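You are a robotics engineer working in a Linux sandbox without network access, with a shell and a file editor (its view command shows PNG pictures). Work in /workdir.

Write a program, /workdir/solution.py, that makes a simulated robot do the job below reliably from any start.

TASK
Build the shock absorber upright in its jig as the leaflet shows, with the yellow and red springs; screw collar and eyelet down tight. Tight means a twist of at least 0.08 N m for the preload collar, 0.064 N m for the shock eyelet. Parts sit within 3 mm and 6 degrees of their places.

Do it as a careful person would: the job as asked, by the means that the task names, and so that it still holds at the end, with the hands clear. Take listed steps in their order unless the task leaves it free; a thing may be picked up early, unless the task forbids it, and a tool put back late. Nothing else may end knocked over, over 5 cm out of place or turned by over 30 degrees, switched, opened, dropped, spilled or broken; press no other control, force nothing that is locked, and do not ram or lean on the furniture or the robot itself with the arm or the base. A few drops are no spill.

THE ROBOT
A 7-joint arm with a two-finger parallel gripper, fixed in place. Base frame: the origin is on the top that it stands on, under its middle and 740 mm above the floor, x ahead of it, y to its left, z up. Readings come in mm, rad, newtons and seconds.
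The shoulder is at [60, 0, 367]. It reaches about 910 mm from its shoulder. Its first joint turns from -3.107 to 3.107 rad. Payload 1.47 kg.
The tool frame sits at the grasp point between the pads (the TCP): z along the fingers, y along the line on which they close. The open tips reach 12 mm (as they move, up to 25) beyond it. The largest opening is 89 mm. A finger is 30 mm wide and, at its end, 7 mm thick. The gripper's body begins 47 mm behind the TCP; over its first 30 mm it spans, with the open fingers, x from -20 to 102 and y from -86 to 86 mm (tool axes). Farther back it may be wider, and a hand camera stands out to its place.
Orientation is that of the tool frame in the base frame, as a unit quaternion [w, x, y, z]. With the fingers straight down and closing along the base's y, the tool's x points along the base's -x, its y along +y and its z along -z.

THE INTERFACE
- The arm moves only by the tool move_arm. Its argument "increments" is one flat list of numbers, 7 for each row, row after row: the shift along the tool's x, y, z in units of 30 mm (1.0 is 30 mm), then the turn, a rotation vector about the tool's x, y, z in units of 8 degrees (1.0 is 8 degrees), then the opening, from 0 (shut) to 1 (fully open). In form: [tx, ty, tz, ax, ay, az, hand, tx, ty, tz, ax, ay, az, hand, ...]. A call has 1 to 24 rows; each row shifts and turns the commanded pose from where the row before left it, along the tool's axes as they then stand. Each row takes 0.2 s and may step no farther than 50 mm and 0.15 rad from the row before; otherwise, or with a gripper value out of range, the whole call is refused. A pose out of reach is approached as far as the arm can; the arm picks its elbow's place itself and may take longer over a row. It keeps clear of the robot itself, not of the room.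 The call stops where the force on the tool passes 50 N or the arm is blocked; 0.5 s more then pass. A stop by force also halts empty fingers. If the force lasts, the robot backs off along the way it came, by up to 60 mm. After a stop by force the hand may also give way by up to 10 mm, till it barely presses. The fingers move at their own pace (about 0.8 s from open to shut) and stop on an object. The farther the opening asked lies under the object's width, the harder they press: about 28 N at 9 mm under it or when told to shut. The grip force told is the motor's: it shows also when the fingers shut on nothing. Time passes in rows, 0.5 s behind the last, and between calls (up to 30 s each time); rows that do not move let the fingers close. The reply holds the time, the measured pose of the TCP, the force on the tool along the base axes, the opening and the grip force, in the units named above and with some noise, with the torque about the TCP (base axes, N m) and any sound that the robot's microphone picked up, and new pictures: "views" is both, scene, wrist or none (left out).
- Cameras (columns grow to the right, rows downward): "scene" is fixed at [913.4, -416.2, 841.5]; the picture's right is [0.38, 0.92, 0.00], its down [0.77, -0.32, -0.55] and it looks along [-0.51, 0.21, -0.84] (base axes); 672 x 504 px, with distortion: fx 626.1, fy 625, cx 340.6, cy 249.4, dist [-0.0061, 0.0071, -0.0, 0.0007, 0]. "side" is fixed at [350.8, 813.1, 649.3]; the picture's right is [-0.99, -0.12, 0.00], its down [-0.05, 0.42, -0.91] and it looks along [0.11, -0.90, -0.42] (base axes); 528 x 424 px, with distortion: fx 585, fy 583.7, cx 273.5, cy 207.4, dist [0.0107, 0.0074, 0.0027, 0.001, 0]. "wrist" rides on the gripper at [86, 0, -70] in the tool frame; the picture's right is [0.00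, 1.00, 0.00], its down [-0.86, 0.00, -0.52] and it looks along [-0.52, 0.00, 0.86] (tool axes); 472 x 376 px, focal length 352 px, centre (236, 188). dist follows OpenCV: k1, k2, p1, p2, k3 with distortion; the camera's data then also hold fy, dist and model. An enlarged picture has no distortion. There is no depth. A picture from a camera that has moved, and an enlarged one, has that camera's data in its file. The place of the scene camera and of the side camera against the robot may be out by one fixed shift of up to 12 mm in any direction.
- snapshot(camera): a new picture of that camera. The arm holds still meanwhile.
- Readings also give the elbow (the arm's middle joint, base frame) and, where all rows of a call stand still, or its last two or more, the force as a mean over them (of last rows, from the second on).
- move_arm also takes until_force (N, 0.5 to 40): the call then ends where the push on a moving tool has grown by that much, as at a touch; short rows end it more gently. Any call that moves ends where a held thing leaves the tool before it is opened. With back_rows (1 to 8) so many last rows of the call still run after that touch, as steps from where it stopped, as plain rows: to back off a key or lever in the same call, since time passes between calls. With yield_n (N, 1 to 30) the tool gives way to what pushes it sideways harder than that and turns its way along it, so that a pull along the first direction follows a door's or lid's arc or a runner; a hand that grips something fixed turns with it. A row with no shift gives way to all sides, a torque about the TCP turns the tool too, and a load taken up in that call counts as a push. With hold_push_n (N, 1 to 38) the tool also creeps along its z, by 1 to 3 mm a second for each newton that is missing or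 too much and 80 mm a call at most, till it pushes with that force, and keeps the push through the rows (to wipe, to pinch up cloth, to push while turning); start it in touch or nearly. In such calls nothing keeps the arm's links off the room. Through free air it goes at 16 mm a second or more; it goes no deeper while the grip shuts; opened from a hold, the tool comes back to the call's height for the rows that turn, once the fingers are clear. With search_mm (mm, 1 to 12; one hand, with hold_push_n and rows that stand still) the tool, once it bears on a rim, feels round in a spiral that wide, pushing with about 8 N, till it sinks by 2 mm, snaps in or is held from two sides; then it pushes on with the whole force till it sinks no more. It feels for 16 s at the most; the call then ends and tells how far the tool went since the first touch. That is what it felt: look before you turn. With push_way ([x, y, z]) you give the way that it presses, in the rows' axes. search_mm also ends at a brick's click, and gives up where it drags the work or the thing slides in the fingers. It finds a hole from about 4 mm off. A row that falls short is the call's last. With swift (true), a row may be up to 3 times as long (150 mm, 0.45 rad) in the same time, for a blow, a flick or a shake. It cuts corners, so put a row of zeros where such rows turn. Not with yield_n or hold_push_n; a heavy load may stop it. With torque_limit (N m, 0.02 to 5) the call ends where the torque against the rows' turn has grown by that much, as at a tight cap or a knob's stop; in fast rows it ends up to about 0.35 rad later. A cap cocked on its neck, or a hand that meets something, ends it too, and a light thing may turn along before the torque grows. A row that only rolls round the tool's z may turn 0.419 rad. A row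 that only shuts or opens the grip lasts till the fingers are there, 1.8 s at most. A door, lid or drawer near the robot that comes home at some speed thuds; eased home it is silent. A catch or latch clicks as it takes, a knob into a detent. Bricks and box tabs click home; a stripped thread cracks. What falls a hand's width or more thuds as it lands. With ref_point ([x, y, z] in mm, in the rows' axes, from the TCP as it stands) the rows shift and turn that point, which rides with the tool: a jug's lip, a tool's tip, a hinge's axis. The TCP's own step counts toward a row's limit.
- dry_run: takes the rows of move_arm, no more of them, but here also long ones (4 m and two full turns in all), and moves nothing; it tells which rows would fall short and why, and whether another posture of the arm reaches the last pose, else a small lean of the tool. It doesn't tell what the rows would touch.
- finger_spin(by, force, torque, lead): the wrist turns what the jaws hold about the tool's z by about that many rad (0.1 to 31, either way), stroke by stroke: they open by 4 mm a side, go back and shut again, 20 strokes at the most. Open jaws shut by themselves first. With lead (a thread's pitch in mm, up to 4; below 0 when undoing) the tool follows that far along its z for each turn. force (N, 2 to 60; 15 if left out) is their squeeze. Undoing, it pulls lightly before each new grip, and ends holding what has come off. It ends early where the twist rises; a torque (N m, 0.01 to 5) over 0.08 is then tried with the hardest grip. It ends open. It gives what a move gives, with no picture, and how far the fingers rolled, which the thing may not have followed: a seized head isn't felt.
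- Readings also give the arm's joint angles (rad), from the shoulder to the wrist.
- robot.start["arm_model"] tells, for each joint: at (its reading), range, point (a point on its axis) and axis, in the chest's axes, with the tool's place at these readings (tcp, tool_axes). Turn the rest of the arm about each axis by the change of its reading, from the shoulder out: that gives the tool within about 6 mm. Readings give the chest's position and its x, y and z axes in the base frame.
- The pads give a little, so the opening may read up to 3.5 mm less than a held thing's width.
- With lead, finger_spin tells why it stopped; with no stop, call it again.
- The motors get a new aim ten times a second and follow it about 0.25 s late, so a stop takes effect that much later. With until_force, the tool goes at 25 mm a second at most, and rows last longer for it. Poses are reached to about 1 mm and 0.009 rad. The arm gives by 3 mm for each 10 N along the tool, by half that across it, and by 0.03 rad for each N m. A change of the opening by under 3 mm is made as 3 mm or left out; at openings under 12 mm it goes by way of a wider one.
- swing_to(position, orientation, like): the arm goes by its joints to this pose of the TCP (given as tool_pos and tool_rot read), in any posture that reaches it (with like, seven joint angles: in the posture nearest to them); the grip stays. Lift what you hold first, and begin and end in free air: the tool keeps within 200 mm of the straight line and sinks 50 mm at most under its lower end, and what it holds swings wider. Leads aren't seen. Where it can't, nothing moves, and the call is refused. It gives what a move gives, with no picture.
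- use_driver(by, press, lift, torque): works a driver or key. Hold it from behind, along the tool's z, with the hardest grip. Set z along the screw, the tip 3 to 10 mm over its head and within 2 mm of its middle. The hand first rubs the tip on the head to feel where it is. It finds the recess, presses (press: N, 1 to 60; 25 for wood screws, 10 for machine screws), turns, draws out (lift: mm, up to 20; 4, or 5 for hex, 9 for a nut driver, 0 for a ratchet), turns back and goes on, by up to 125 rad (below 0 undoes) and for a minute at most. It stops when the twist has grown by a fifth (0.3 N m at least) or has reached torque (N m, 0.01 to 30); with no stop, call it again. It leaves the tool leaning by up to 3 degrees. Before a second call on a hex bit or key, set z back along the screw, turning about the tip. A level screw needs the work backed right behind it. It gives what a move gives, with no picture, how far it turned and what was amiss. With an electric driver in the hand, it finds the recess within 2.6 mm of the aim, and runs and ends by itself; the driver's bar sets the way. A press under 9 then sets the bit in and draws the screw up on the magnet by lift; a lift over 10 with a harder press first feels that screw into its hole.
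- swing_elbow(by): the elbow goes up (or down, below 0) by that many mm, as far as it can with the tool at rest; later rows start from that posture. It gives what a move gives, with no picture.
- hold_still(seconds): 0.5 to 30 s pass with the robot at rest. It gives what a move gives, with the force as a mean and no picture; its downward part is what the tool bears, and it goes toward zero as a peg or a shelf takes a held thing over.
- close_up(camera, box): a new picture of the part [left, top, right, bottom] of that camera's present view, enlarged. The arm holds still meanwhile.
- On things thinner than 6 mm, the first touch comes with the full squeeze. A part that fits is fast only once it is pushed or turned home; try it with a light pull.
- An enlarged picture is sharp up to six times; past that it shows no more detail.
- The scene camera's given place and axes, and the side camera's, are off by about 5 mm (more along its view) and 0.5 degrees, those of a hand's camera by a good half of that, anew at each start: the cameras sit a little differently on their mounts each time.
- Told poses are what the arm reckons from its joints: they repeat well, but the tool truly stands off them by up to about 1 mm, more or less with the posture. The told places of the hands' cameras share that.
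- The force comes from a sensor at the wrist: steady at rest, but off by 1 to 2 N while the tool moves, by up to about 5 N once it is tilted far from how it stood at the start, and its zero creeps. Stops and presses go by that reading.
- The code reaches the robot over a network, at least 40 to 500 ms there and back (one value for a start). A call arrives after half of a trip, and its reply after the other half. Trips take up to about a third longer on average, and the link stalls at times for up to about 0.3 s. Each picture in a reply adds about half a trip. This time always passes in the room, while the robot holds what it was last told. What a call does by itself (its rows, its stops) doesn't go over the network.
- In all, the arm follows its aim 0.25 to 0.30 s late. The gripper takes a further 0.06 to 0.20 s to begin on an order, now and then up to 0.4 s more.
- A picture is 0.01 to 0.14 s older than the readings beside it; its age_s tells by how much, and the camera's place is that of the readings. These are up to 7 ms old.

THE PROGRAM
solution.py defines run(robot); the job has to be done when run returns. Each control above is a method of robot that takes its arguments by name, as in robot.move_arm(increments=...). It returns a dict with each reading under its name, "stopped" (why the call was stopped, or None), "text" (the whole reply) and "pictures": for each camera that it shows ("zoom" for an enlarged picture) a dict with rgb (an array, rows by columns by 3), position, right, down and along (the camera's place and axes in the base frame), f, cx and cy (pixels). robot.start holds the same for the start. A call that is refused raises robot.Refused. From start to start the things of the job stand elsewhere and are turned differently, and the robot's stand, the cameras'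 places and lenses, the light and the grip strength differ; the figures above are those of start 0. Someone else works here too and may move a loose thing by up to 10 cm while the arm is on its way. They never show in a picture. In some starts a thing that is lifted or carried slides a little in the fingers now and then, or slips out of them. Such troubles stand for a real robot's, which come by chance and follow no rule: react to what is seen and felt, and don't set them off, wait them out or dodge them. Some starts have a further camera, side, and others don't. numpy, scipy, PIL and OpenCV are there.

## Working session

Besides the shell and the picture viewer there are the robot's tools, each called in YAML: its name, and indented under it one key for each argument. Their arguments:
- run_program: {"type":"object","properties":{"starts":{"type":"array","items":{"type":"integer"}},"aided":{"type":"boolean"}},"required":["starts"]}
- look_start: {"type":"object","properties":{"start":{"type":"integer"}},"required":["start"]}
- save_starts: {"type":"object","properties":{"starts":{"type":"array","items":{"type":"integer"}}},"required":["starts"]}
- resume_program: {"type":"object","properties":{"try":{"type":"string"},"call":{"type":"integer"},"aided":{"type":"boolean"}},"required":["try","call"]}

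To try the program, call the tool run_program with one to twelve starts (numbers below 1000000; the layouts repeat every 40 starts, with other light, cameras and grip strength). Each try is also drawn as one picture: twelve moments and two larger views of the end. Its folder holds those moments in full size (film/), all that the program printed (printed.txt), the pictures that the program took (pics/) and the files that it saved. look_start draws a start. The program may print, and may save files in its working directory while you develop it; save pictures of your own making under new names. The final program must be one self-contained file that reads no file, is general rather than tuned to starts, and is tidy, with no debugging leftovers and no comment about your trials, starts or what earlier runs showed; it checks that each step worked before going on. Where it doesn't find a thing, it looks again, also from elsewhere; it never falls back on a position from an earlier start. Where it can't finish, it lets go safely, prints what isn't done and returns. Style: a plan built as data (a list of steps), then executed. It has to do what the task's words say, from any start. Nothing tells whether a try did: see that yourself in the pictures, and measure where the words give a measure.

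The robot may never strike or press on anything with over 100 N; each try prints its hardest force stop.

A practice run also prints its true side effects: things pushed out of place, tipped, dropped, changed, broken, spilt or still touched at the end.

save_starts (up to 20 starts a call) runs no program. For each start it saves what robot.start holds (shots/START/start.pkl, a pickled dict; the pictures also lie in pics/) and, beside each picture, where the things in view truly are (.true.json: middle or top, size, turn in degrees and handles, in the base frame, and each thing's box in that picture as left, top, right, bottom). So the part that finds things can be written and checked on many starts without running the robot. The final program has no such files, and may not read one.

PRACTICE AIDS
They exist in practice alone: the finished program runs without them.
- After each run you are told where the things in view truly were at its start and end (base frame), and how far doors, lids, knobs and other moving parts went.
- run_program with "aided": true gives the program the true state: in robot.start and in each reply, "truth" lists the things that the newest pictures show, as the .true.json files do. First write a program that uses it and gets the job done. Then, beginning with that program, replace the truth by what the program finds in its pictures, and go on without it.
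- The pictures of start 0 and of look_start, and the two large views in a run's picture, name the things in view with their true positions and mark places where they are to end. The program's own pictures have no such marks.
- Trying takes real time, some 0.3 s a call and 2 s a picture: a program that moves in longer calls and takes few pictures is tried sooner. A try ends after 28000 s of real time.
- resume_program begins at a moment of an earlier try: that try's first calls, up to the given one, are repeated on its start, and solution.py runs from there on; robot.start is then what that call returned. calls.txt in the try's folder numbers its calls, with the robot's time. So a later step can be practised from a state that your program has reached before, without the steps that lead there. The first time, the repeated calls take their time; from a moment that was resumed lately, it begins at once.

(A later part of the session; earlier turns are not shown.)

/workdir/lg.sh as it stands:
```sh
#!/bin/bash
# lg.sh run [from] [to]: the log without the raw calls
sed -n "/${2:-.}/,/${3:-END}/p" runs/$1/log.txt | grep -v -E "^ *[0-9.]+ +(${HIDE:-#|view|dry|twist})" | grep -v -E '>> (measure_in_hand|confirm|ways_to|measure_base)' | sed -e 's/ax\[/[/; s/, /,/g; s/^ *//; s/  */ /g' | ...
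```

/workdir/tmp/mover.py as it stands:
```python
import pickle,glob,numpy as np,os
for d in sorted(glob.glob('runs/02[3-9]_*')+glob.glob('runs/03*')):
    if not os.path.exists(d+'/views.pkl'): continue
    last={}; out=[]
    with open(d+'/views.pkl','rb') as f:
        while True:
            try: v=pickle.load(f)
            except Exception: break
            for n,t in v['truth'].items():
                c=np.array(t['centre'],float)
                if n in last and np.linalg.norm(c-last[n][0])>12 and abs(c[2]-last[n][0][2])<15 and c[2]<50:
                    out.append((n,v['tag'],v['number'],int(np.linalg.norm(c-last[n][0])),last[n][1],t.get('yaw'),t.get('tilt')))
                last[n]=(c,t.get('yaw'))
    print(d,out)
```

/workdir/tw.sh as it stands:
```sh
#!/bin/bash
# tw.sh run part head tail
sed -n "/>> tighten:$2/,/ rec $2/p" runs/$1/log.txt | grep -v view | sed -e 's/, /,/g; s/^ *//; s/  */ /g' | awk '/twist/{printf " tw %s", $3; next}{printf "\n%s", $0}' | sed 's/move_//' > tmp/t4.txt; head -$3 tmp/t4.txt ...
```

run_program:
  starts: [21,22,23,24,25,26,27,28,29,30,31,32]
  aided: true

```text
start 21: the program ran to its end; ended at 1128 s after 716 calls; force stops 0; side effects: none; picture: runs/034_start21/film.png
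truly, at the start (base frame, mm): shock body middle [628.0, 186.0, 26.0], turned -90.0 degrees; short spring middle [624.0, 40.0, 26.0], turned -119.0 degrees; spring coupler middle [579.0, -26.0, 15.0], turned 18.0 degrees; long red spring middle [251.0, -15.0, 43.0], turned -82.0 degrees; spring cup middle [304.0, 140.0, 15.0], turned -133.0 degrees; preload collar middle [601.0, 270.0, 12.0], turned 4.0 degrees; shock eyelet middle [295.0, 74.0, 14.0], turned -44.0 degrees; shock jig middle [450.0, 75.0, 28.0], turned 180.0 degrees; shock leaflet middle [356.0, -200.0, 133.0], turned -170.0 degrees; shock kit board middle [450.0, 110.0, 12.0], turned 180.0 degrees; long green spring middle [240.0, 50.0, 43.0], turned 180.0 degrees
truly, at the end (base frame, mm): shock body middle [450.0, 76.0, 115.0], turned 175.0 degrees; short spring middle [451.0, 76.0, 87.0], turned -137.0 degrees; spring coupler middle [451.0, 75.0, 107.0], turned 31.0 degrees; long red spring middle [451.0, 76.0, 145.0], turned 115.0 degrees; spring cup middle [451.0, 76.0, 182.0], turned 164.0 degrees; preload collar middle [450.0, 76.0, 67.0], turned 14.0 degrees; shock eyelet middle [450.0, 76.0, 207.0], turned 0.0 degrees; shock jig middle [450.0, 76.0, 28.0], turned 178.0 degrees; shock kit board middle [450.0, 110.0, 12.0], turned 180.0 degrees; long green spring middle [240.0, 50.0, 43.0], turned 180.0 degrees; shock leaflet middle [356.0, -200.0, 133.0], turned -170.0 degrees
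The shock absorber is built.

start 22: the program ran to its end; ended at 1237 s after 756 calls; force stops 0; side effects: none; picture: runs/034_start22/film.png
truly, at the start (base frame, mm): shock body middle [628.0, 286.0, 26.0], turned -90.0 degrees; short spring middle [641.0, 44.0, 22.0], turned -99.0 degrees; spring coupler middle [681.0, 116.0, 15.0], turned -65.0 degrees; long red spring middle [305.0, 267.0, 43.0], turned 87.0 degrees; spring cup middle [480.0, 325.0, 15.0], turned 35.0 degrees; preload collar middle [403.0, 342.0, 15.0], turned 161.0 degrees; shock eyelet middle [311.0, 220.0, 14.0], turned 109.0 degrees; long green spring middle [240.0, 150.0, 43.0], turned 180.0 degrees; shock kit board middle [450.0, 210.0, 12.0], turned 180.0 degrees; shock jig middle [450.0, 175.0, 28.0], turned 180.0 degrees
truly, at the end (base frame, mm): shock body middle [449.0, 176.0, 115.0], turned 176.0 degrees; short spring middle [448.0, 176.0, 87.0], turned -95.0 degrees; spring coupler middle [449.0, 176.0, 107.0], turned -91.0 degrees; long red spring middle [449.0, 176.0, 145.0], turned 70.0 degrees; spring cup middle [448.0, 176.0, 182.0], turned -17.0 degrees; preload collar middle [449.0, 176.0, 67.0], turned 95.0 degrees; shock eyelet middle [449.0, 176.0, 207.0], turned -179.0 degrees; shock jig middle [449.0, 176.0, 28.0], turned 179.0 degrees; shock kit board middle [450.0, 210.0, 12.0], turned 180.0 degrees; long green spring middle [240.0, 150.0, 43.0], turned 180.0 degrees; shock leaflet middle [374.0, -112.0, 133.0], turned 179.0 degrees
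Trouble: the fingers did not close on the collar as they should.
The shock absorber is built.

start 23: the program ran to its end; ended at 1035 s after 696 calls; force stops 0; side effects: none; picture: runs/034_start23/film.png
truly, at the start (base frame, mm): shock body middle [678.0, 186.0, 26.0], turned -90.0 degrees; short spring middle [696.0, 47.0, 26.0], turned 100.0 degrees; spring coupler middle [405.0, 35.0, 15.0], turned -15.0 degrees; long red spring middle [351.0, 96.0, 43.0], turned -166.0 degrees; spring cup middle [213.0, 211.0, 12.0], turned -49.0 degrees; preload collar middle [276.0, 141.0, 15.0], turned 20.0 degrees; shock eyelet middle [429.0, 239.0, 14.0], turned 171.0 degrees; long green spring middle [290.0, 50.0, 43.0], turned 180.0 degrees; shock kit board middle [500.0, 110.0, 12.0], turned 180.0 degrees; shock jig middle [500.0, 75.0, 28.0], turned 180.0 degrees
truly, at the end (base frame, mm): shock body middle [500.0, 76.0, 115.0], turned 175.0 degrees; short spring middle [499.0, 76.0, 87.0], turned 71.0 degrees; spring coupler middle [500.0, 77.0, 107.0], turned -20.0 degrees; long red spring middle [500.0, 77.0, 145.0], turned 169.0 degrees; spring cup middle [500.0, 77.0, 182.0], turned -175.0 degrees; preload collar middle [500.0, 76.0, 67.0], turned 29.0 degrees; shock eyelet middle [500.0, 76.0, 207.0], turned 180.0 degrees; shock jig middle [500.0, 76.0, 28.0], turned 178.0 degrees; shock kit board middle [500.0, 110.0, 12.0], turned 180.0 degrees; long green spring middle [290.0, 50.0, 43.0], turned 180.0 degrees; shock leaflet middle [364.0, -169.0, 133.0], turned 176.0 degrees
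The shock absorber is built.

start 24: the program ran to its end; ended at 1181 s after 704 calls; force stops 0; side effects: none; picture: runs/034_start24/film.png
truly, at the start (base frame, mm): shock body middle [578.0, 236.0, 26.0], turned -90.0 degrees; short spring middle [524.0, -4.0, 22.0], turned 156.0 degrees; spring coupler middle [440.0, 322.0, 11.0], turned 9.0 degrees; long red spring middle [178.0, 169.0, 43.0], turned -166.0 degrees; spring cup middle [273.0, 48.0, 15.0], turned 164.0 degrees; preload collar middle [254.0, 156.0, 15.0], turned -13.0 degrees; shock eyelet middle [300.0, 107.0, 14.0], turned 152.0 degrees; shock leaflet middle [374.0, -176.0, 133.0], turned 171.0 degrees; shock jig middle [400.0, 125.0, 28.0], turned 180.0 degrees; shock kit board middle [400.0, 160.0, 12.0], turned 180.0 degrees; long green spring middle [190.0, 100.0, 43.0], turned 180.0 degrees
truly, at the end (base frame, mm): shock body middle [399.0, 125.0, 115.0], turned 175.0 degrees; short spring middle [399.0, 125.0, 87.0], turned -164.0 degrees; spring coupler middle [399.0, 125.0, 107.0], turned -6.0 degrees; long red spring middle [399.0, 125.0, 145.0], turned -32.0 degrees; spring cup middle [400.0, 125.0, 182.0], turned -137.0 degrees; preload collar middle [399.0, 125.0, 67.0], turned -3.0 degrees; shock eyelet middle [399.0, 125.0, 207.0], turned 179.0 degrees; shock jig middle [399.0, 125.0, 28.0], turned 178.0 degrees; shock kit board middle [400.0, 160.0, 12.0], turned 180.0 degrees; long green spring middle [190.0, 100.0, 43.0], turned 180.0 degrees; shock leaflet middle [374.0, -176.0, 133.0], turned 171.0 degrees
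The shock absorber is built.

start 25: the program ran to its end; ended at 1162 s after 792 calls; force stops 0; side effects: none; picture: runs/034_start25/film.png
truly, at the start (base frame, mm): shock body middle [578.0, 186.0, 26.0], turned -90.0 degrees; short spring middle [653.0, 250.0, 26.0], turned -152.0 degrees; spring coupler middle [248.0, 116.0, 15.0], turned 93.0 degrees; long red spring middle [514.0, -10.0, 43.0], turned 154.0 degrees; spring cup middle [330.0, -33.0, 15.0], turned -38.0 degrees; preload collar middle [617.0, -17.0, 15.0], turned -99.0 degrees; shock eyelet middle [490.0, 266.0, 10.0], turned -100.0 degrees; shock kit board middle [400.0, 110.0, 12.0], turned 180.0 degrees; shock jig middle [400.0, 75.0, 28.0], turned 180.0 degrees; long green spring middle [190.0, 50.0, 43.0], turned 180.0 degrees
truly, at the end (base frame, mm): shock body middle [400.0, 75.0, 115.0], turned 175.0 degrees; short spring middle [400.0, 75.0, 87.0], turned -146.0 degrees; spring coupler middle [400.0, 76.0, 107.0], turned 58.0 degrees; long red spring middle [400.0, 77.0, 145.0], turned 170.0 degrees; spring cup middle [400.0, 76.0, 182.0], turned -25.0 degrees; preload collar middle [400.0, 75.0, 67.0], turned -78.0 degrees; shock eyelet middle [400.0, 75.0, 207.0], turned -180.0 degrees; shock jig middle [400.0, 75.0, 28.0], turned 178.0 degrees; shock kit board middle [400.0, 110.0, 12.0], turned 180.0 degrees; long green spring middle [190.0, 50.0, 43.0], turned 180.0 degrees; shock leaflet middle [355.0, -235.0, 133.0], turned 174.0 degrees
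Trouble: the arm finds no way to get there.
The shock absorber is built.

start 26: the program ran to its end; ended at 1124 s after 744 calls; force stops 0; side effects: none; picture: runs/034_start26/film.png
truly, at the start (base frame, mm): shock body middle [14.0, 678.0, 26.0], turned 0.0 degrees; short spring middle [-42.0, 489.0, 26.0], turned 12.0 degrees; spring coupler middle [127.0, 672.0, 15.0], turned 171.0 degrees; long red spring middle [128.0, 407.0, 43.0], turned 175.0 degrees; spring cup middle [237.0, 351.0, 15.0], turned 40.0 degrees; preload collar middle [-49.0, 681.0, 15.0], turned -54.0 degrees; shock eyelet middle [109.0, 326.0, 14.0], turned -179.0 degrees; long green spring middle [150.0, 290.0, 43.0], turned -90.0 degrees; shock leaflet middle [421.0, 591.0, 133.0], turned -85.0 degrees; shock jig middle [125.0, 500.0, 28.0], turned -90.0 degrees; shock kit board middle [90.0, 500.0, 12.0], turned -90.0 degrees
truly, at the end (base frame, mm): shock body middle [124.0, 500.0, 115.0], turned -94.0 degrees; short spring middle [124.0, 500.0, 87.0], turned -14.0 degrees; spring coupler middle [124.0, 500.0, 107.0], turned -149.0 degrees; long red spring middle [125.0, 500.0, 145.0], turned 152.0 degrees; spring cup middle [124.0, 500.0, 182.0], turned 22.0 degrees; preload collar middle [124.0, 500.0, 67.0], turned -47.0 degrees; shock eyelet middle [124.0, 500.0, 207.0], turned -90.0 degrees; shock jig middle [124.0, 500.0, 28.0], turned -91.0 degrees; shock kit board middle [90.0, 500.0, 12.0], turned -90.0 degrees; shock leaflet middle [421.0, 591.0, 133.0], turned -85.0 degrees; long green spring middle [150.0, 290.0, 43.0], turned -90.0 degrees
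The shock absorber is built.

start 27: the program ran to its end; ended at 1043 s after 682 calls; force stops 0; side effects: none; picture: runs/034_start27/film.png
truly, at the start (base frame, mm): shock body middle [678.0, 286.0, 26.0], turned -90.0 degrees; short spring middle [580.0, 31.0, 18.0], turned -50.0 degrees; spring coupler middle [579.0, 365.0, 13.0], turned -13.0 degrees; long red spring middle [285.0, 228.0, 43.0], turned -175.0 degrees; spring cup middle [314.0, 86.0, 15.0], turned 85.0 degrees; preload collar middle [456.0, 56.0, 13.0], turned 172.0 degrees; shock eyelet middle [600.0, 154.0, 14.0], turned 40.0 degrees; shock jig middle [500.0, 175.0, 28.0], turned 180.0 degrees; shock kit board middle [500.0, 210.0, 12.0], turned 180.0 degrees; long green spring middle [290.0, 150.0, 43.0], turned 180.0 degrees
truly, at the end (base frame, mm): shock body middle [499.0, 176.0, 115.0], turned 176.0 degrees; short spring middle [500.0, 176.0, 87.0], turned -40.0 degrees; spring coupler middle [500.0, 175.0, 107.0], turned -18.0 degrees; long red spring middle [500.0, 175.0, 145.0], turned 140.0 degrees; spring cup middle [500.0, 175.0, 182.0], turned 38.0 degrees; preload collar middle [499.0, 176.0, 67.0], turned -142.0 degrees; shock eyelet middle [499.0, 176.0, 207.0], turned 2.0 degrees; shock jig middle [499.0, 176.0, 28.0], turned 179.0 degrees; shock kit board middle [500.0, 210.0, 12.0], turned 180.0 degrees; long green spring middle [290.0, 150.0, 43.0], turned 180.0 degrees; shock leaflet middle [536.0, -131.0, 133.0], turned -173.0 degrees
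The shock absorber is built.

start 28: the program ran to its end; ended at 1038 s after 731 calls; force stops 0; side effects: none; picture: runs/034_start28/film.png
truly, at the start (base frame, mm): shock body middle [678.0, 136.0, 26.0], turned -90.0 degrees; short spring middle [671.0, 60.0, 26.0], turned 54.0 degrees; spring coupler middle [670.0, -80.0, 15.0], turned -78.0 degrees; long red spring middle [369.0, 186.0, 43.0], turned 143.0 degrees; spring cup middle [603.0, -87.0, 15.0], turned -175.0 degrees; preload collar middle [513.0, 209.0, 15.0], turned 115.0 degrees; shock eyelet middle [238.0, 189.0, 14.0], turned -33.0 degrees; shock kit board middle [500.0, 60.0, 12.0], turned 180.0 degrees; shock jig middle [500.0, 25.0, 28.0], turned 180.0 degrees; long green spring middle [290.0, 0.0, 43.0], turned 180.0 degrees
truly, at the end (base frame, mm): shock body middle [500.0, 25.0, 115.0], turned 161.0 degrees; short spring middle [500.0, 25.0, 87.0], turned 36.0 degrees; spring coupler middle [500.0, 25.0, 107.0], turned -90.0 degrees; long red spring middle [500.0, 26.0, 145.0], turned 132.0 degrees; spring cup middle [500.0, 25.0, 182.0], turned -162.0 degrees; preload collar middle [500.0, 25.0, 67.0], turned 82.0 degrees; shock eyelet middle [500.0, 25.0, 207.0], turned -14.0 degrees; shock jig middle [500.0, 25.0, 28.0], turned 164.0 degrees; shock kit board middle [500.0, 60.0, 12.0], turned 180.0 degrees; long green spring middle [290.0, 0.0, 43.0], turned 180.0 degrees; shock leaflet middle [412.0, -237.0, 133.0], turned 177.0 degrees
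Trouble: the fingers did not close on the yellow spring as they should.
The shock absorber is built.

start 29: the program ran to its end; ended at 1036 s after 737 calls; force stops 0; side effects: none; picture: runs/034_start29/film.png
truly, at the start (base frame, mm): shock body middle [678.0, 136.0, 26.0], turned -90.0 degrees; short spring middle [476.0, 196.0, 26.0], turned 130.0 degrees; spring coupler middle [412.0, -98.0, 12.0], turned -76.0 degrees; long red spring middle [590.0, 18.0, 43.0], turned -147.0 degrees; spring cup middle [232.0, 161.0, 15.0], turned 30.0 degrees; preload collar middle [377.0, 92.0, 15.0], turned 132.0 degrees; shock eyelet middle [533.0, 170.0, 14.0], turned -124.0 degrees; shock leaflet middle [600.0, -257.0, 133.0], turned 178.0 degrees; shock jig middle [500.0, 25.0, 28.0], turned 180.0 degrees; long green spring middle [290.0, 0.0, 43.0], turned 180.0 degrees; shock kit board middle [500.0, 60.0, 12.0], turned 180.0 degrees
truly, at the end (base frame, mm): shock body middle [499.0, 26.0, 115.0], turned 175.0 degrees; short spring middle [499.0, 26.0, 87.0], turned 118.0 degrees; spring coupler middle [499.0, 26.0, 107.0], turned -52.0 degrees; long red spring middle [500.0, 26.0, 145.0], turned -168.0 degrees; spring cup middle [499.0, 26.0, 182.0], turned 104.0 degrees; preload collar middle [499.0, 26.0, 67.0], turned 68.0 degrees; shock eyelet middle [499.0, 26.0, 207.0], turned 179.0 degrees; shock jig middle [499.0, 26.0, 28.0], turned 178.0 degrees; shock kit board middle [500.0, 60.0, 12.0], turned 180.0 degrees; shock leaflet middle [600.0, -257.0, 133.0], turned 178.0 degrees; long green spring middle [290.0, 0.0, 43.0], turned 180.0 degrees
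The shock absorber is built.

start 30: the program ran to its end; ended at 1324 s after 768 calls; force stops 0; side effects: none; picture: runs/034_start30/film.png
truly, at the start (base frame, mm): shock body middle [678.0, 286.0, 26.0], turned -90.0 degrees; short spring middle [665.0, 86.0, 26.0], turned -27.0 degrees; spring coupler middle [595.0, 71.0, 15.0], turned 171.0 degrees; long red spring middle [276.0, 219.0, 43.0], turned 170.0 degrees; spring cup middle [435.0, 91.0, 15.0], turned -95.0 degrees; preload collar middle [513.0, 366.0, 13.0], turned 38.0 degrees; shock eyelet middle [229.0, 326.0, 14.0], turned -12.0 degrees; shock leaflet middle [508.0, -83.0, 133.0], turned 178.0 degrees; long green spring middle [290.0, 150.0, 43.0], turned 180.0 degrees; shock jig middle [500.0, 175.0, 28.0], turned 180.0 degrees
truly, at the end (base frame, mm): shock body middle [498.0, 176.0, 115.0], turned 176.0 degrees; short spring middle [499.0, 176.0, 87.0], turned -46.0 degrees; spring coupler middle [499.0, 176.0, 107.0], turned -180.0 degrees; long red spring middle [500.0, 176.0, 145.0], turned 147.0 degrees; spring cup middle [499.0, 176.0, 182.0], turned -113.0 degrees; preload collar middle [498.0, 176.0, 67.0], turned 38.0 degrees; shock eyelet middle [498.0, 176.0, 207.0], turned -178.0 degrees; shock jig middle [499.0, 176.0, 28.0], turned 179.0 degrees; shock kit board middle [500.0, 210.0, 12.0], turned 180.0 degrees; shock leaflet middle [508.0, -83.0, 133.0], turned 178.0 degrees; long green spring middle [290.0, 150.0, 43.0], turned 180.0 degrees
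Trouble: the collar slipped out of the fingers.
The shock absorber is built.

start 31: the program ran to its end; ended at 1144 s after 718 calls; force stops 0; side effects: none; picture: runs/034_start31/film.png
truly, at the start (base frame, mm): shock body middle [678.0, 286.0, 26.0], turned -90.0 degrees; short spring middle [624.0, 378.0, 22.0], turned 91.0 degrees; spring coupler middle [365.0, 219.0, 15.0], turned 88.0 degrees; long red spring middle [320.0, 79.0, 43.0], turned 54.0 degrees; spring cup middle [502.0, 338.0, 15.0], turned 176.0 degrees; preload collar middle [557.0, 79.0, 15.0], turned -80.0 degrees; shock eyelet middle [287.0, 373.0, 6.0], turned 74.0 degrees; long green spring middle [290.0, 150.0, 43.0], turned 180.0 degrees; shock kit board middle [500.0, 210.0, 12.0], turned 180.0 degrees; shock jig middle [500.0, 175.0, 28.0], turned 180.0 degrees
truly, at the end (base frame, mm): shock body middle [500.0, 176.0, 115.0], turned 176.0 degrees; short spring middle [500.0, 176.0, 87.0], turned 106.0 degrees; spring coupler middle [499.0, 176.0, 107.0], turned 70.0 degrees; long red spring middle [499.0, 177.0, 145.0], turned 37.0 degrees; spring cup middle [499.0, 176.0, 182.0], turned 140.0 degrees; preload collar middle [500.0, 176.0, 67.0], turned -68.0 degrees; shock eyelet middle [500.0, 176.0, 207.0], turned 1.0 degrees; shock jig middle [500.0, 176.0, 28.0], turned 179.0 degrees; shock kit board middle [500.0, 210.0, 12.0], turned 180.0 degrees; long green spring middle [290.0, 150.0, 43.0], turned 180.0 degrees; shock leaflet middle [561.0, -122.0, 133.0], turned 176.0 degrees
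The shock absorber is built.

start 32: the program ran to its end; ended at 1168 s after 688 calls; force stops 0; side effects: none; picture: runs/034_start32/film.png
truly, at the start (base frame, mm): shock body middle [578.0, 136.0, 26.0], turned -90.0 degrees; short spring middle [633.0, 183.0, 26.0], turned 92.0 degrees; spring coupler middle [640.0, 34.0, 15.0], turned -87.0 degrees; long red spring middle [288.0, -32.0, 43.0], turned -29.0 degrees; spring cup middle [322.0, 189.0, 15.0], turned -90.0 degrees; preload collar middle [587.0, -74.0, 15.0], turned -28.0 degrees; shock eyelet middle [267.0, 223.0, 10.0], turned 155.0 degrees; shock leaflet middle [527.0, -246.0, 133.0], turned -176.0 degrees; shock jig middle [400.0, 25.0, 28.0], turned 180.0 degrees; shock kit board middle [400.0, 60.0, 12.0], turned 180.0 degrees; long green spring middle [190.0, 0.0, 43.0], turned -180.0 degrees
truly, at the end (base frame, mm): shock body middle [399.0, 25.0, 115.0], turned 176.0 degrees; short spring middle [399.0, 25.0, 87.0], turned 52.0 degrees; spring coupler middle [400.0, 25.0, 107.0], turned -105.0 degrees; long red spring middle [400.0, 25.0, 145.0], turned -20.0 degrees; spring cup middle [399.0, 25.0, 182.0], turned -107.0 degrees; preload collar middle [399.0, 25.0, 67.0], turned -45.0 degrees; shock eyelet middle [399.0, 25.0, 207.0], turned -180.0 degrees; shock jig middle [399.0, 25.0, 28.0], turned 179.0 degrees; shock kit board middle [400.0, 60.0, 12.0], turned 180.0 degrees; shock leaflet middle [527.0, -246.0, 133.0], turned -176.0 degrees; long green spring middle [190.0, 0.0, 43.0], turned 180.0 degrees
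The shock absorber is built.
```

```bash
cd /workdir; for d in runs/034_*; do echo "$d: $(grep -c MISS $d/log.txt) miss, $(grep -c REFUSED $d/log.txt) refused, $(grep -c CRASH $d/log.txt) crash, $(tail -1 $d/log.txt)"; grep letgo $d/log.txt | awk '{printf "%s:%s ", $3, $NF}'; echo; grep '!!' $d/log.txt | cut -c1-150; done; ./tw.sh 034_start28 collar 0 32
```

```text
runs/034_start21: 0 miss, 2 refused, 0 crash, 1127.5 END real 1421 cpu 115
body:0.5 collar:0.2 yellow:0.5 coupler:-0.1 red:1.7 cup:1.2 eyelet:0.2 
runs/034_start22: 0 miss, 0 refused, 0 crash, 1236.8 END real 1493 cpu 146
body:0.2 collar:-0.4 yellow:-0.2 coupler:-0.1 red:0.2 cup:1.1 eyelet:-0.5 
 212.8 !! pick the fingers did not close on the collar as they should
 212.8 !! assemble the fingers did not close on the collar as they should
runs/034_start23: 1 miss, 0 refused, 0 crash, 1034.8 END real 1370 cpu 105
body:0.7 collar:-0.9 yellow:0.1 coupler:-0.7 red:0.2 cup:-0.2 eyelet:0.0 
runs/034_start24: 0 miss, 1 refused, 0 crash, 1180.7 END real 1531 cpu 111
body:0.6 collar:-0.4 yellow:-0.1 coupler:-0.3 red:0.3 cup:0.4 eyelet:-0.6 
runs/034_start25: 0 miss, 0 refused, 0 crash, 1162.3 END real 1493 cpu 148
body:1.2 collar:-0.1 yellow:0.4 coupler:0.1 red:0.7 cup:-165.1 cup:0.5 eyelet:-196.0 eyelet:0.9 
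 696.1 !! put_on the arm finds no way to get there
 696.1 !! assemble the arm finds no way to get there
runs/034_start26: 0 miss, 0 refused, 0 crash, 1124.4 END real 1509 cpu 113
body:0.8 collar:-0.4 yellow:0.6 coupler:0.7 red:0.2 cup:0.2 eyelet:0.2 
runs/034_start27: 0 miss, 0 refused, 0 crash, 1043.3 END real 1311 cpu 98
body:0.4 collar:0.3 yellow:0.4 coupler:-0.1 red:0.1 cup:1.4 eyelet:0.1 
runs/034_start28: 0 miss, 1 refused, 0 crash, 1037.7 END real 1376 cpu 128
body:0.4 collar:0.1 yellow:1.3 coupler:-0.1 red:0.8 cup:0.9 eyelet:-0.3 
 435.4 !! pick the fingers did not close on the yellow spring as they should
 435.4 !! assemble the fingers did not close on the yellow spring as they should
runs/034_start29: 0 miss, 1 refused, 0 crash, 1036.4 END real 1384 cpu 112
body:1.3 collar:0.5 yellow:2.8 coupler:-0.5 red:1.7 cup:0.3 eyelet:0.1 
runs/034_start30: 0 miss, 0 refused, 0 crash, 1323.5 END real 1595 cpu 130
body:0.6 collar:-0.6 yellow:0.3 coupler:-0.4 red:0.0 cup:1.0 eyelet:-0.2 
 208.6 !! pick the collar slipped out of the fingers
 208.6 !! assemble the collar slipped out of the fingers
runs/034_start31: 0 miss, 0 refused, 0 crash, 1144.3 END real 1482 cpu 106
body:0.9 collar:-0.0 yellow:0.9 coupler:0.1 red:0.5 cup:-0.1 eyelet:-195.0 eyelet:-0.5 
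runs/034_start32: 1 miss, 0 refused, 0 crash, 1167.7 END real 1465 cpu 105
body:0.5 collar:-0.6 yellow:0.4 coupler:0.1 red:0.9 cup:1.5 eyelet:0.5 
...
367.1 #262  16 [499.8,37.2,82.3] F [-0.8,0.3,1.4] T [0.1,-0.08,0.07] w 56.9 q [0.33,0.59,0.04,2.08,-0.87,0.99,-0.52]  tw 0.079
369.0 #263  2 [500.0,36.9,82.3] F [-1.19,0.34,1.52] T [0.04,-0.06,0.05] w 39.8 q [0.33,0.59,0.04,2.08,-0.87,1.0,-0.52] 
370.2 #264  3 [503.3,36.3,82.1] F [-0.3,1.2,1.5] T [0.07,-0.02,0.0] w 39.8 q [0.3,0.7,0.04,1.88,-0.63,1.17,-0.45]  tw 0.007
371.4 #265  3 [506.6,34.1,82.0] F [-0.1,1.6,0.9] T [-0.16,-0.08,0.12] w 39.8 q [0.25,0.79,0.03,1.69,-0.42,1.32,-0.35]  tw 0.131
372.6 #266  3 [509.2,31.3,81.9] F [0.2,1.6,0.9] T [-0.21,-0.05,0.13] w 39.8 q [0.18,0.87,0.01,1.53,-0.23,1.45,-0.22]  tw 0.143
373.8 #267  3 [510.3,27.9,81.8] F [0.5,1.0,1.6] T [-0.27,-0.03,0.19] w 39.8 q [0.1,0.91,-0.01,1.46,-0.05,1.51,-0.06]  tw 0.199
374.5 #268  1 [510.5,26.9,81.8] F [1.0,1.5,1.1] T [-0.29,0.01,0.19] w 39.8 q [0.08,0.91,-0.02,1.45,-0.0,1.51,-0.02]  tw 0.204
375.3 #269  1 [510.4,26.0,82.0] F [0.4,1.2,1.4] T [-0.26,-0.1,0.2] w 39.8 q [0.06,0.91,-0.02,1.45,0.04,1.51,0.02]  tw 0.212
376.1 #270  1 [510.3,24.9,82.2] F [0.2,0.8,1.5] T [-0.32,-0.06,0.21] w 39.8 q [0.04,0.9,-0.02,1.46,0.09,1.5,0.06]  tw 0.218
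376.9 #271  1 [510.1,24.3,82.0] F [0.8,0.7,1.0] T [-0.26,0.0,0.18] w 39.8 q [0.02,0.9,-0.03,1.48,0.13,1.49,0.11]  tw 0.188
377.6 #272  1 [510.2,23.3,81.9] F [-0.9,1.1,1.6] T [-0.3,0.05,0.25] w 39.8 q [-0.0,0.89,-0.04,1.49,0.18,1.48,0.15]  tw 0.259
378.4 #273  1 [510.1,22.2,81.6] F [0.2,1.1,1.5] T [-0.33,0.01,0.26] w 39.8 q [-0.02,0.88,-0.04,1.51,0.22,1.47,0.18]  tw 0.272
379.2 #274  1 [509.5,21.2,82.1] F [-0.7,0.4,2.0] T [-0.29,0.03,0.23] w 39.8 q [-0.04,0.86,-0.04,1.55,0.27,1.44,0.22]  tw 0.231
380.0 #275  1 [509.0,20.8,81.7] F [-0.2,0.2,1.9] T [-0.36,-0.02,0.27] w 39.8 q [-0.06,0.84,-0.05,1.58,0.31,1.41,0.26]  tw 0.271
381.4 #276  2 [509.3,21.4,81.9] F [0.36,1.23,1.49] T [-0.26,-0.09,0.14] w 56.9 q [-0.06,0.85,-0.05,1.58,0.32,1.41,0.26] 
385.4 #277  16 [500.7,37.1,82.4] F [-0.8,0.8,1.3] T [0.03,-0.07,0.07] w 56.9 q [0.33,0.6,0.04,2.08,-0.87,1.0,-0.52]  tw 0.080
387.3 #278  2 [499.9,37.3,82.2] F [-2.72,1.33,1.74] T [0.01,0.03,0.02] w 39.8 q [0.34,0.6,0.04,2.08,-0.87,1.0,-0.51] 
388.1 #279  1 [500.8,37.2,82.5] F [-2.3,1.5,1.1] T [0.09,-0.02,0.17] w 39.8 q [0.32,0.62,0.04,2.03,-0.8,1.04,-0.51]  tw 0.198
389.6 #280  1 [502.0,36.7,82.5] F [-0.5,1.2,1.4] T [0.08,-0.08,0.33] w 39.8 q [0.31,0.64,0.04,1.98,-0.74,1.08,-0.49]  tw 0.338
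390.4 #281  1 [503.3,36.7,82.7] F [-0.9,2.5,1.4] T [0.04,-0.06,0.29] w 39.8 q [0.3,0.67,0.04,1.93,-0.68,1.12,-0.48]  tw 0.308
391.2 #282  1 [504.3,36.1,83.0] F [0.0,1.4,1.4] T [-0.02,-0.09,0.35] w 39.8 q [0.3,0.69,0.04,1.88,-0.63,1.17,-0.46]  tw 0.356
392.0 #283  1 [504.8,35.7,83.2] F [0.2,1.3,1.5] T [-0.03,-0.1,0.32] w 39.8 q [0.28,0.72,0.04,1.83,-0.57,1.21,-0.44]  tw 0.324
394.1 #284  2 [504.5,35.8,82.6] F [0.22,1.55,0.71] T [-0.06,-0.02,0.03] w 56.9 q [0.28,0.72,0.04,1.83,-0.57,1.21,-0.43] 
395.1 #285  2 [504.6,35.9,82.8] F [0.19,1.77,1.18] T [-0.11,-0.03,0.05] w 56.9 q [0.28,0.72,0.04,1.83,-0.57,1.21,-0.43] 
396.5 #286  4 [521.5,71.6,127.7] F [-0.3,1.3,1.0] T [-0.06,-0.06,0.04] w 56.9 q [0.32,0.7,0.06,1.71,-0.52,1.36,-0.46] 
397.9 #287  2 [521.5,71.6,127.7] F [-0.31,1.23,1.16] T [-0.01,-0.09,0.05] w 88.9 q [0.32,0.7,0.06,1.71,-0.52,1.36,-0.46] 
397.9 >> confirm:collar
399.5 #288 swing 0 [552.4,55.0,172.8] F [0.6,0.3,1.5] T [-0.01,0.02,-0.02] w 88.9 q [0.16,0.51,0.01,1.78,-0.13,1.16,-0.29] 
400.3 #289  1 [553.0,55.3,173.2] F [0.41,0.46,1.46] T [-0.01,-0.02,-0.01] w 88.9 q [0.16,0.51,0.01,1.78,-0.13,1.16,-0.29] 
402.2 #291 swing 0 [552.0,-5.7,173.5] F [0.6,0.4,1.1] T [-0.09,0.04,0.03] w 88.9 q [-0.06,0.49,-0.01,1.81,0.16,1.14,0.36] 
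403.0 #292  1 [552.7,-5.2,173.2] F [0.57,0.1,1.07] T [-0.05,0.06,0.01] w 88.9 q [-0.06,0.49,-0.01,1.81,0.16,1.15,0.37] 
403.0 rec collar 0.89 [500.1,25.0,67.5] ax[0.002,0.005,1.0] yaw-0.2 1.3s TRUE [500.0,25.0,67.0] tilt0 yaw83.0
```

```bash
cd /workdir; python3 tmp/mover.py | grep 034; HIDE='view|dry' ./lg.sh 034_start22 '>> assemble:collar' '>> recover' | sed 's/ q \[[^]]*\]//' | head -50 | grep -v swing | tail -22; echo;  HIDE='view|dry' ./lg.sh 034_start28 '>> pick:yellow' '>> recover' | sed 's/ q \[[^]]*\]//' | head -16
```

```text
runs/034_start21 []
runs/034_start22 [('collar', 'survey:', 38, 62, 161.0, 158.0, 0)]
runs/034_start23 []
runs/034_start24 []
runs/034_start25 []
runs/034_start26 []
runs/034_start27 []
runs/034_start28 [('yellow spring', 'survey:', 46, 55, 54.0, 53.0, 0)]
runs/034_start29 []
runs/034_start30 [('collar', 'survey:', 34, 15, 38.0, 42.0, 13)]
runs/034_start31 []
runs/034_start32 []
212.8 #141 move_ 3 [402.2,346.0,113.9] F [0.7,-0.1,-1.3] T [-0.06,0.04,-0.03] w 56.5 
212.8 !! pick the fingers did not close on the collar as they should
212.8 !! assemble the fingers did not close on the collar as they should
212.8 >> recover:
285.8 >> assemble:collar
290.5 #183 move_ 1 [346.7,351.7,128.7] F [0.03,0.67,0.07] T [-0.12,-0.03,0.02] w 56.5 
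293.8 #186 move_ 1 [388.4,313.9,122.1] F [0.13,0.46,0.73] T [-0.12,-0.05,0.04] w 56.5 
293.8 rec collar 0.84 [343.4,323.5,14.4] [-0.005,0.015,1.0] yaw-1.7 1.8s TRUE [343.0,323.0,15.0] tilt0 yaw158.0
299.3 #189 move_ 1 [322.2,336.2,310.2] F [0.05,0.64,0.41] T [-0.14,-0.06,0.02] w 56.5 
302.5 #192 move_ 1 [428.7,189.2,324.1] F [0.14,0.41,0.57] T [-0.09,-0.04,0.02] w 56.5 
302.5 options 8 0.4s
302.5 >> pick:collar
304.7 #194 move_ 2 [428.7,189.2,324.2] F [0.16,0.4,0.57] T [-0.06,-0.05,0.0] w 56.5 
307.6 #196 move_ 1 [346.4,326.5,113.6] F [-0.01,1.2,-0.44] T [-0.2,-0.05,0.12] w 56.5 
307.6 entered cost 1.40 of 8 last [346.6,326.0,38.6] [-0.488,-0.334,-0.807] yaw-147.4 x [-0.68,-0.43,0.59] [(0.0,-36),57]
309.1 #198 move_ 2 [346.4,326.5,113.6] F [0.01,1.23,-0.38] T [-0.18,-0.03,0.1] w 56.5 
309.1 fit collar 0.85 [342.8,323.3,14.4] [-0.005,0.015,1.0] yaw-1.7 d [-0.56,-0.19,-0.0] r [0.01,-0.0,0.0] TRUE [343.0,323.0,15.0] tilt0 yaw158.0
312.8 #200 move_ 13 {'until_force': 7} [345.6,325.5,52.8] F [0.1,1.1,-0.1] T [-0.17,-0.04,0.1] w 56.5 
315.0 #201 move_ 7 {'until_force': 7} [346.2,326.1,38.9] F [-0.1,1.2,-0.3] T [-0.19,-0.04,0.12] w 56.5 
316.8 #202 move_ 2 [345.9,325.6,39.0] F [0.15,1.16,-0.12] T [-0.17,-0.02,0.1] w 40.7 
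318.1 #203 move_ 3 [345.9,325.2,51.4] F [-0.1,1.2,-0.3] T [-0.17,-0.06,0.1] w 40.7 
319.9 #204 move_ 5 [346.0,324.9,113.6] F [0.2,0.6,-0.4] T [-0.11,-0.02,0.06] w 40.7 

419.9 >> pick:yellow spring
421.9 #307 move_ 2 [529.4,8.1,323.3] F [-0.44,0.35,1.1] T [0.04,-0.08,0.02] w 51.9 
423.6 #308 swing 0 [670.5,68.1,119.8] F [-0.4,0.6,1.2] T [0.02,-0.04,0.03] w 51.9 
424.4 #309 move_ 1 [670.3,67.9,120.7] F [-0.6,0.33,1.36] T [0.07,-0.04,0.02] w 51.9 
424.4 entered cost 0.49 of 8 last [670.6,68.5,45.3] [0.003,-0.544,-0.839] yaw-90.0 x [-0.0,-0.84,0.54] [(0.0,-33),52]
425.4 #311 move_ 2 [670.4,67.9,120.7] F [-0.59,0.19,1.4] T [0.1,-0.07,0.04] w 51.9 
425.4 fit yellow spring 0.99 [670.5,60.3,25.3] [-0.002,0.0,1.0] yaw69.4 d [-0.19,-0.07,0.0] r [-0.04,0.02,-0.0] TRUE [671.0,60.0,26.0] tilt0 yaw54.0
428.7 #313 move_ 13 {'until_force': 7} [670.9,69.2,59.5] F [-0.4,0.6,1.4] T [0.04,-0.04,0.02] w 51.9 
430.9 #314 move_ 8 {'until_force': 7} [670.7,69.3,44.9] F [-0.7,0.2,1.4] T [0.09,-0.06,0.04] w 51.9 
432.5 #315 move_ 2 [670.7,69.3,45.0] F [-0.85,0.13,1.39] T [0.08,-0.07,0.04] w 0.0 
434.1 #316 move_ 2 [670.7,69.2,44.9] F [-0.87,0.15,1.44] T [0.12,-0.08,0.05] w 51.9 
435.4 #317 move_ 3 [670.8,70.3,120.3] F [-0.4,0.3,1.5] T [0.08,-0.04,0.02] w 51.9 
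435.4 !! pick the fingers did not close on the yellow spring as they should
435.4 !! assemble the fingers did not close on the yellow spring as they should
435.4 >> recover:
490.5 >> pick:yellow spring
```

```bash
cd /workdir; for s in 21 22 23 24 25 26 27 28 29 30 31 32; do sed -n "/>> tighten:collar/,/ rec collar/p" runs/034_start$s/log.txt | awk -v s=$s '/twist/{a[n++]=$3} END{printf "%s idle:",s; for(i=0;i<8;i++) printf " %.2f",a[i]; printf " ... "; for(i=n-18;i<n;i++) printf " %.2f",a[i]; print ""}'; done; echo;  for s in 21 22 23 24 25 26 27 28 29 30 31 32; do sed -n "/>> tighten:eyelet/,/ rec eyelet/p" runs/034_start$s/log.txt | awk -v s=$s '/twist/{a[n++]=$3} END{printf "%s idle:",s; for(i=0;i<8;i++) printf " %.2f",a[i]; printf " ... "; for(i=n-18;i<n;i++) printf " %.2f",a[i]; print ""}'; done
```

```text
21 idle: -0.17 -0.20 -0.13 0.00 0.03 0.08 0.07 0.07 ...  0.03 0.09 0.03 -0.04 -0.11 -0.10 -0.12 -0.12 -0.12 -0.14 -0.10 -0.03 -0.06 0.02 0.16 0.19 0.20 0.51
22 idle: 0.12 0.15 0.12 0.08 0.05 -0.00 -0.05 -0.05 ...  0.15 0.17 0.15 -0.05 -0.01 0.06 0.11 0.14 0.15 0.15 0.18 0.22 0.21 0.25 0.28 0.29 -0.06 0.30
23 idle: 0.06 0.06 0.00 0.02 0.01 0.03 0.06 0.06 ...  0.04 0.06 0.08 0.06 0.06 0.08 0.06 0.07 0.09 0.08 0.12 0.13 0.19 0.21 0.24 0.21 0.07 0.39
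24 idle: -0.00 -0.01 -0.01 -0.01 -0.05 -0.01 -0.07 -0.07 ...  -0.01 0.03 -0.01 0.03 0.07 -0.00 0.02 0.02 -0.04 -0.01 -0.05 0.04 0.06 0.06 0.14 0.14 -0.01 0.53
25 idle: -0.10 -0.06 -0.03 0.01 -0.02 -0.01 0.01 0.01 ...  -0.02 0.01 0.03 -0.01 -0.04 -0.03 -0.04 -0.05 -0.07 -0.02 0.05 0.04 0.04 0.03 0.15 0.07 0.16 0.52
26 idle: -0.00 0.00 -0.03 -0.01 0.00 -0.05 -0.09 -0.09 ...  0.02 0.04 -0.02 0.03 0.00 0.01 0.01 0.00 0.03 0.09 0.07 0.09 0.11 0.00 0.16 0.15 0.07 0.55
27 idle: -0.06 0.09 0.11 -0.01 -0.09 -0.29 -0.41 -0.41 ...  -0.28 -0.12 0.03 0.10 0.12 0.10 0.12 0.14 0.13 0.11 0.15 0.07 -0.41 -0.19 -0.23 -0.32 -0.22 0.17
28 idle: 0.17 0.22 0.26 0.11 0.15 0.09 0.07 0.07 ...  0.01 0.13 0.14 0.20 0.20 0.21 0.22 0.19 0.26 0.27 0.23 0.27 0.08 0.20 0.34 0.31 0.36 0.32
29 idle: -0.01 -0.07 -0.07 -0.05 -0.04 -0.04 -0.03 -0.03 ...  -0.03 -0.02 0.02 -0.01 0.02 -0.01 -0.01 -0.02 -0.02 -0.03 -0.00 0.03 0.06 0.08 0.12 -0.01 0.11 0.43
30 idle: 0.08 0.05 -0.04 -0.10 -0.14 -0.12 -0.04 -0.04 ...  -0.09 -0.11 -0.08 -0.01 0.02 0.05 0.05 0.08 0.16 0.18 0.22 0.27 -0.04 0.08 0.03 -0.05 0.01 0.28
31 idle: -0.01 -0.04 -0.10 -0.14 -0.14 -0.10 -0.02 -0.02 ...  -0.09 0.02 0.00 -0.05 -0.10 -0.18 -0.13 -0.11 -0.11 -0.10 -0.05 -0.05 0.00 0.06 0.04 -0.06 0.09 0.43
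32 idle: 0.01 0.04 0.03 -0.02 -0.02 0.01 0.02 0.02 ...  0.02 0.05 0.06 0.04 0.04 0.05 0.06 0.04 0.05 0.04 0.05 0.12 0.13 0.15 0.19 0.16 0.09 0.45

21 idle: -0.00 -0.00 0.00 0.01 -0.00 -0.00 -0.01 -0.01 ...  -0.00 -0.00 -0.00 0.02 0.01 0.02 0.00 0.02 0.02 0.07 0.08 0.13 0.15 0.20 0.17 0.23 0.24 0.21
22 idle: 0.00 0.00 -0.01 -0.00 -0.01 -0.01 -0.01 -0.01 ...  0.01 0.01 0.01 0.01 0.01 -0.01 0.00 0.00 0.02 0.05 0.09 0.14 0.17 0.17 0.18 0.19 0.21 0.21
23 idle: -0.01 -0.01 -0.01 0.01 0.01 0.00 -0.00 -0.00 ...  0.00 0.03 0.01 0.00 0.00 -0.03 0.01 0.03 0.05 0.07 0.10 0.15 0.13 0.15 0.19 0.22 0.18 0.20
24 idle: 0.02 -0.00 -0.01 -0.00 -0.00 0.01 0.01 0.01 ...  0.01 -0.01 -0.00 -0.01 0.01 0.00 -0.01 -0.01 0.00 0.03 0.07 0.14 0.14 0.17 0.18 0.19 0.19 0.20
25 idle: 0.02 0.02 0.01 0.01 0.01 -0.00 0.02 0.02 ...  0.03 0.03 0.04 0.02 0.02 0.02 0.02 0.04 0.05 0.06 0.12 0.18 0.19 0.20 0.23 0.22 0.22 0.23
26 idle: 0.01 0.01 0.01 0.01 0.01 0.01 0.01 0.01 ...  0.01 0.01 0.02 0.01 0.01 0.01 0.01 0.00 0.04 0.05 0.10 0.14 0.15 0.19 0.18 0.20 0.22 0.21
27 idle: 0.01 -0.00 0.01 0.02 0.01 0.01 0.01 0.01 ...  -0.01 -0.01 0.00 0.01 0.00 -0.00 -0.00 -0.01 0.04 0.04 0.10 0.13 0.16 0.16 0.17 0.18 0.20 0.22
28 idle: -0.00 -0.00 -0.00 0.01 -0.00 0.00 0.00 0.00 ...  0.02 0.02 0.02 0.02 0.01 0.02 0.00 -0.01 0.01 0.04 0.07 0.14 0.18 0.15 0.20 0.17 0.20 0.21
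29 idle: -0.01 -0.02 -0.01 -0.02 -0.02 -0.02 -0.02 -0.02 ...  -0.02 -0.03 -0.00 -0.01 -0.01 -0.02 -0.03 -0.02 -0.00 0.03 0.09 0.07 0.13 0.14 0.17 0.21 0.17 0.21
30 idle: 0.01 0.01 0.00 0.01 0.00 -0.00 0.00 0.00 ...  -0.00 -0.00 0.01 -0.02 -0.00 -0.00 0.00 0.01 0.04 0.05 0.05 0.12 0.16 0.17 0.18 0.20 0.22 0.21
31 idle: 0.00 0.00 -0.01 0.01 0.00 0.00 0.00 0.00 ...  -0.02 -0.01 -0.00 -0.01 0.00 0.01 -0.00 -0.00 0.02 0.03 0.06 0.13 0.09 0.14 0.19 0.18 0.19 0.25
32 idle: 0.00 0.02 0.01 0.00 -0.01 -0.01 0.01 0.01 ...  0.02 -0.01 0.00 0.01 -0.00 0.02 -0.00 0.02 0.04 0.07 0.09 0.15 0.18 0.20 0.20 0.21 0.21 0.25
```

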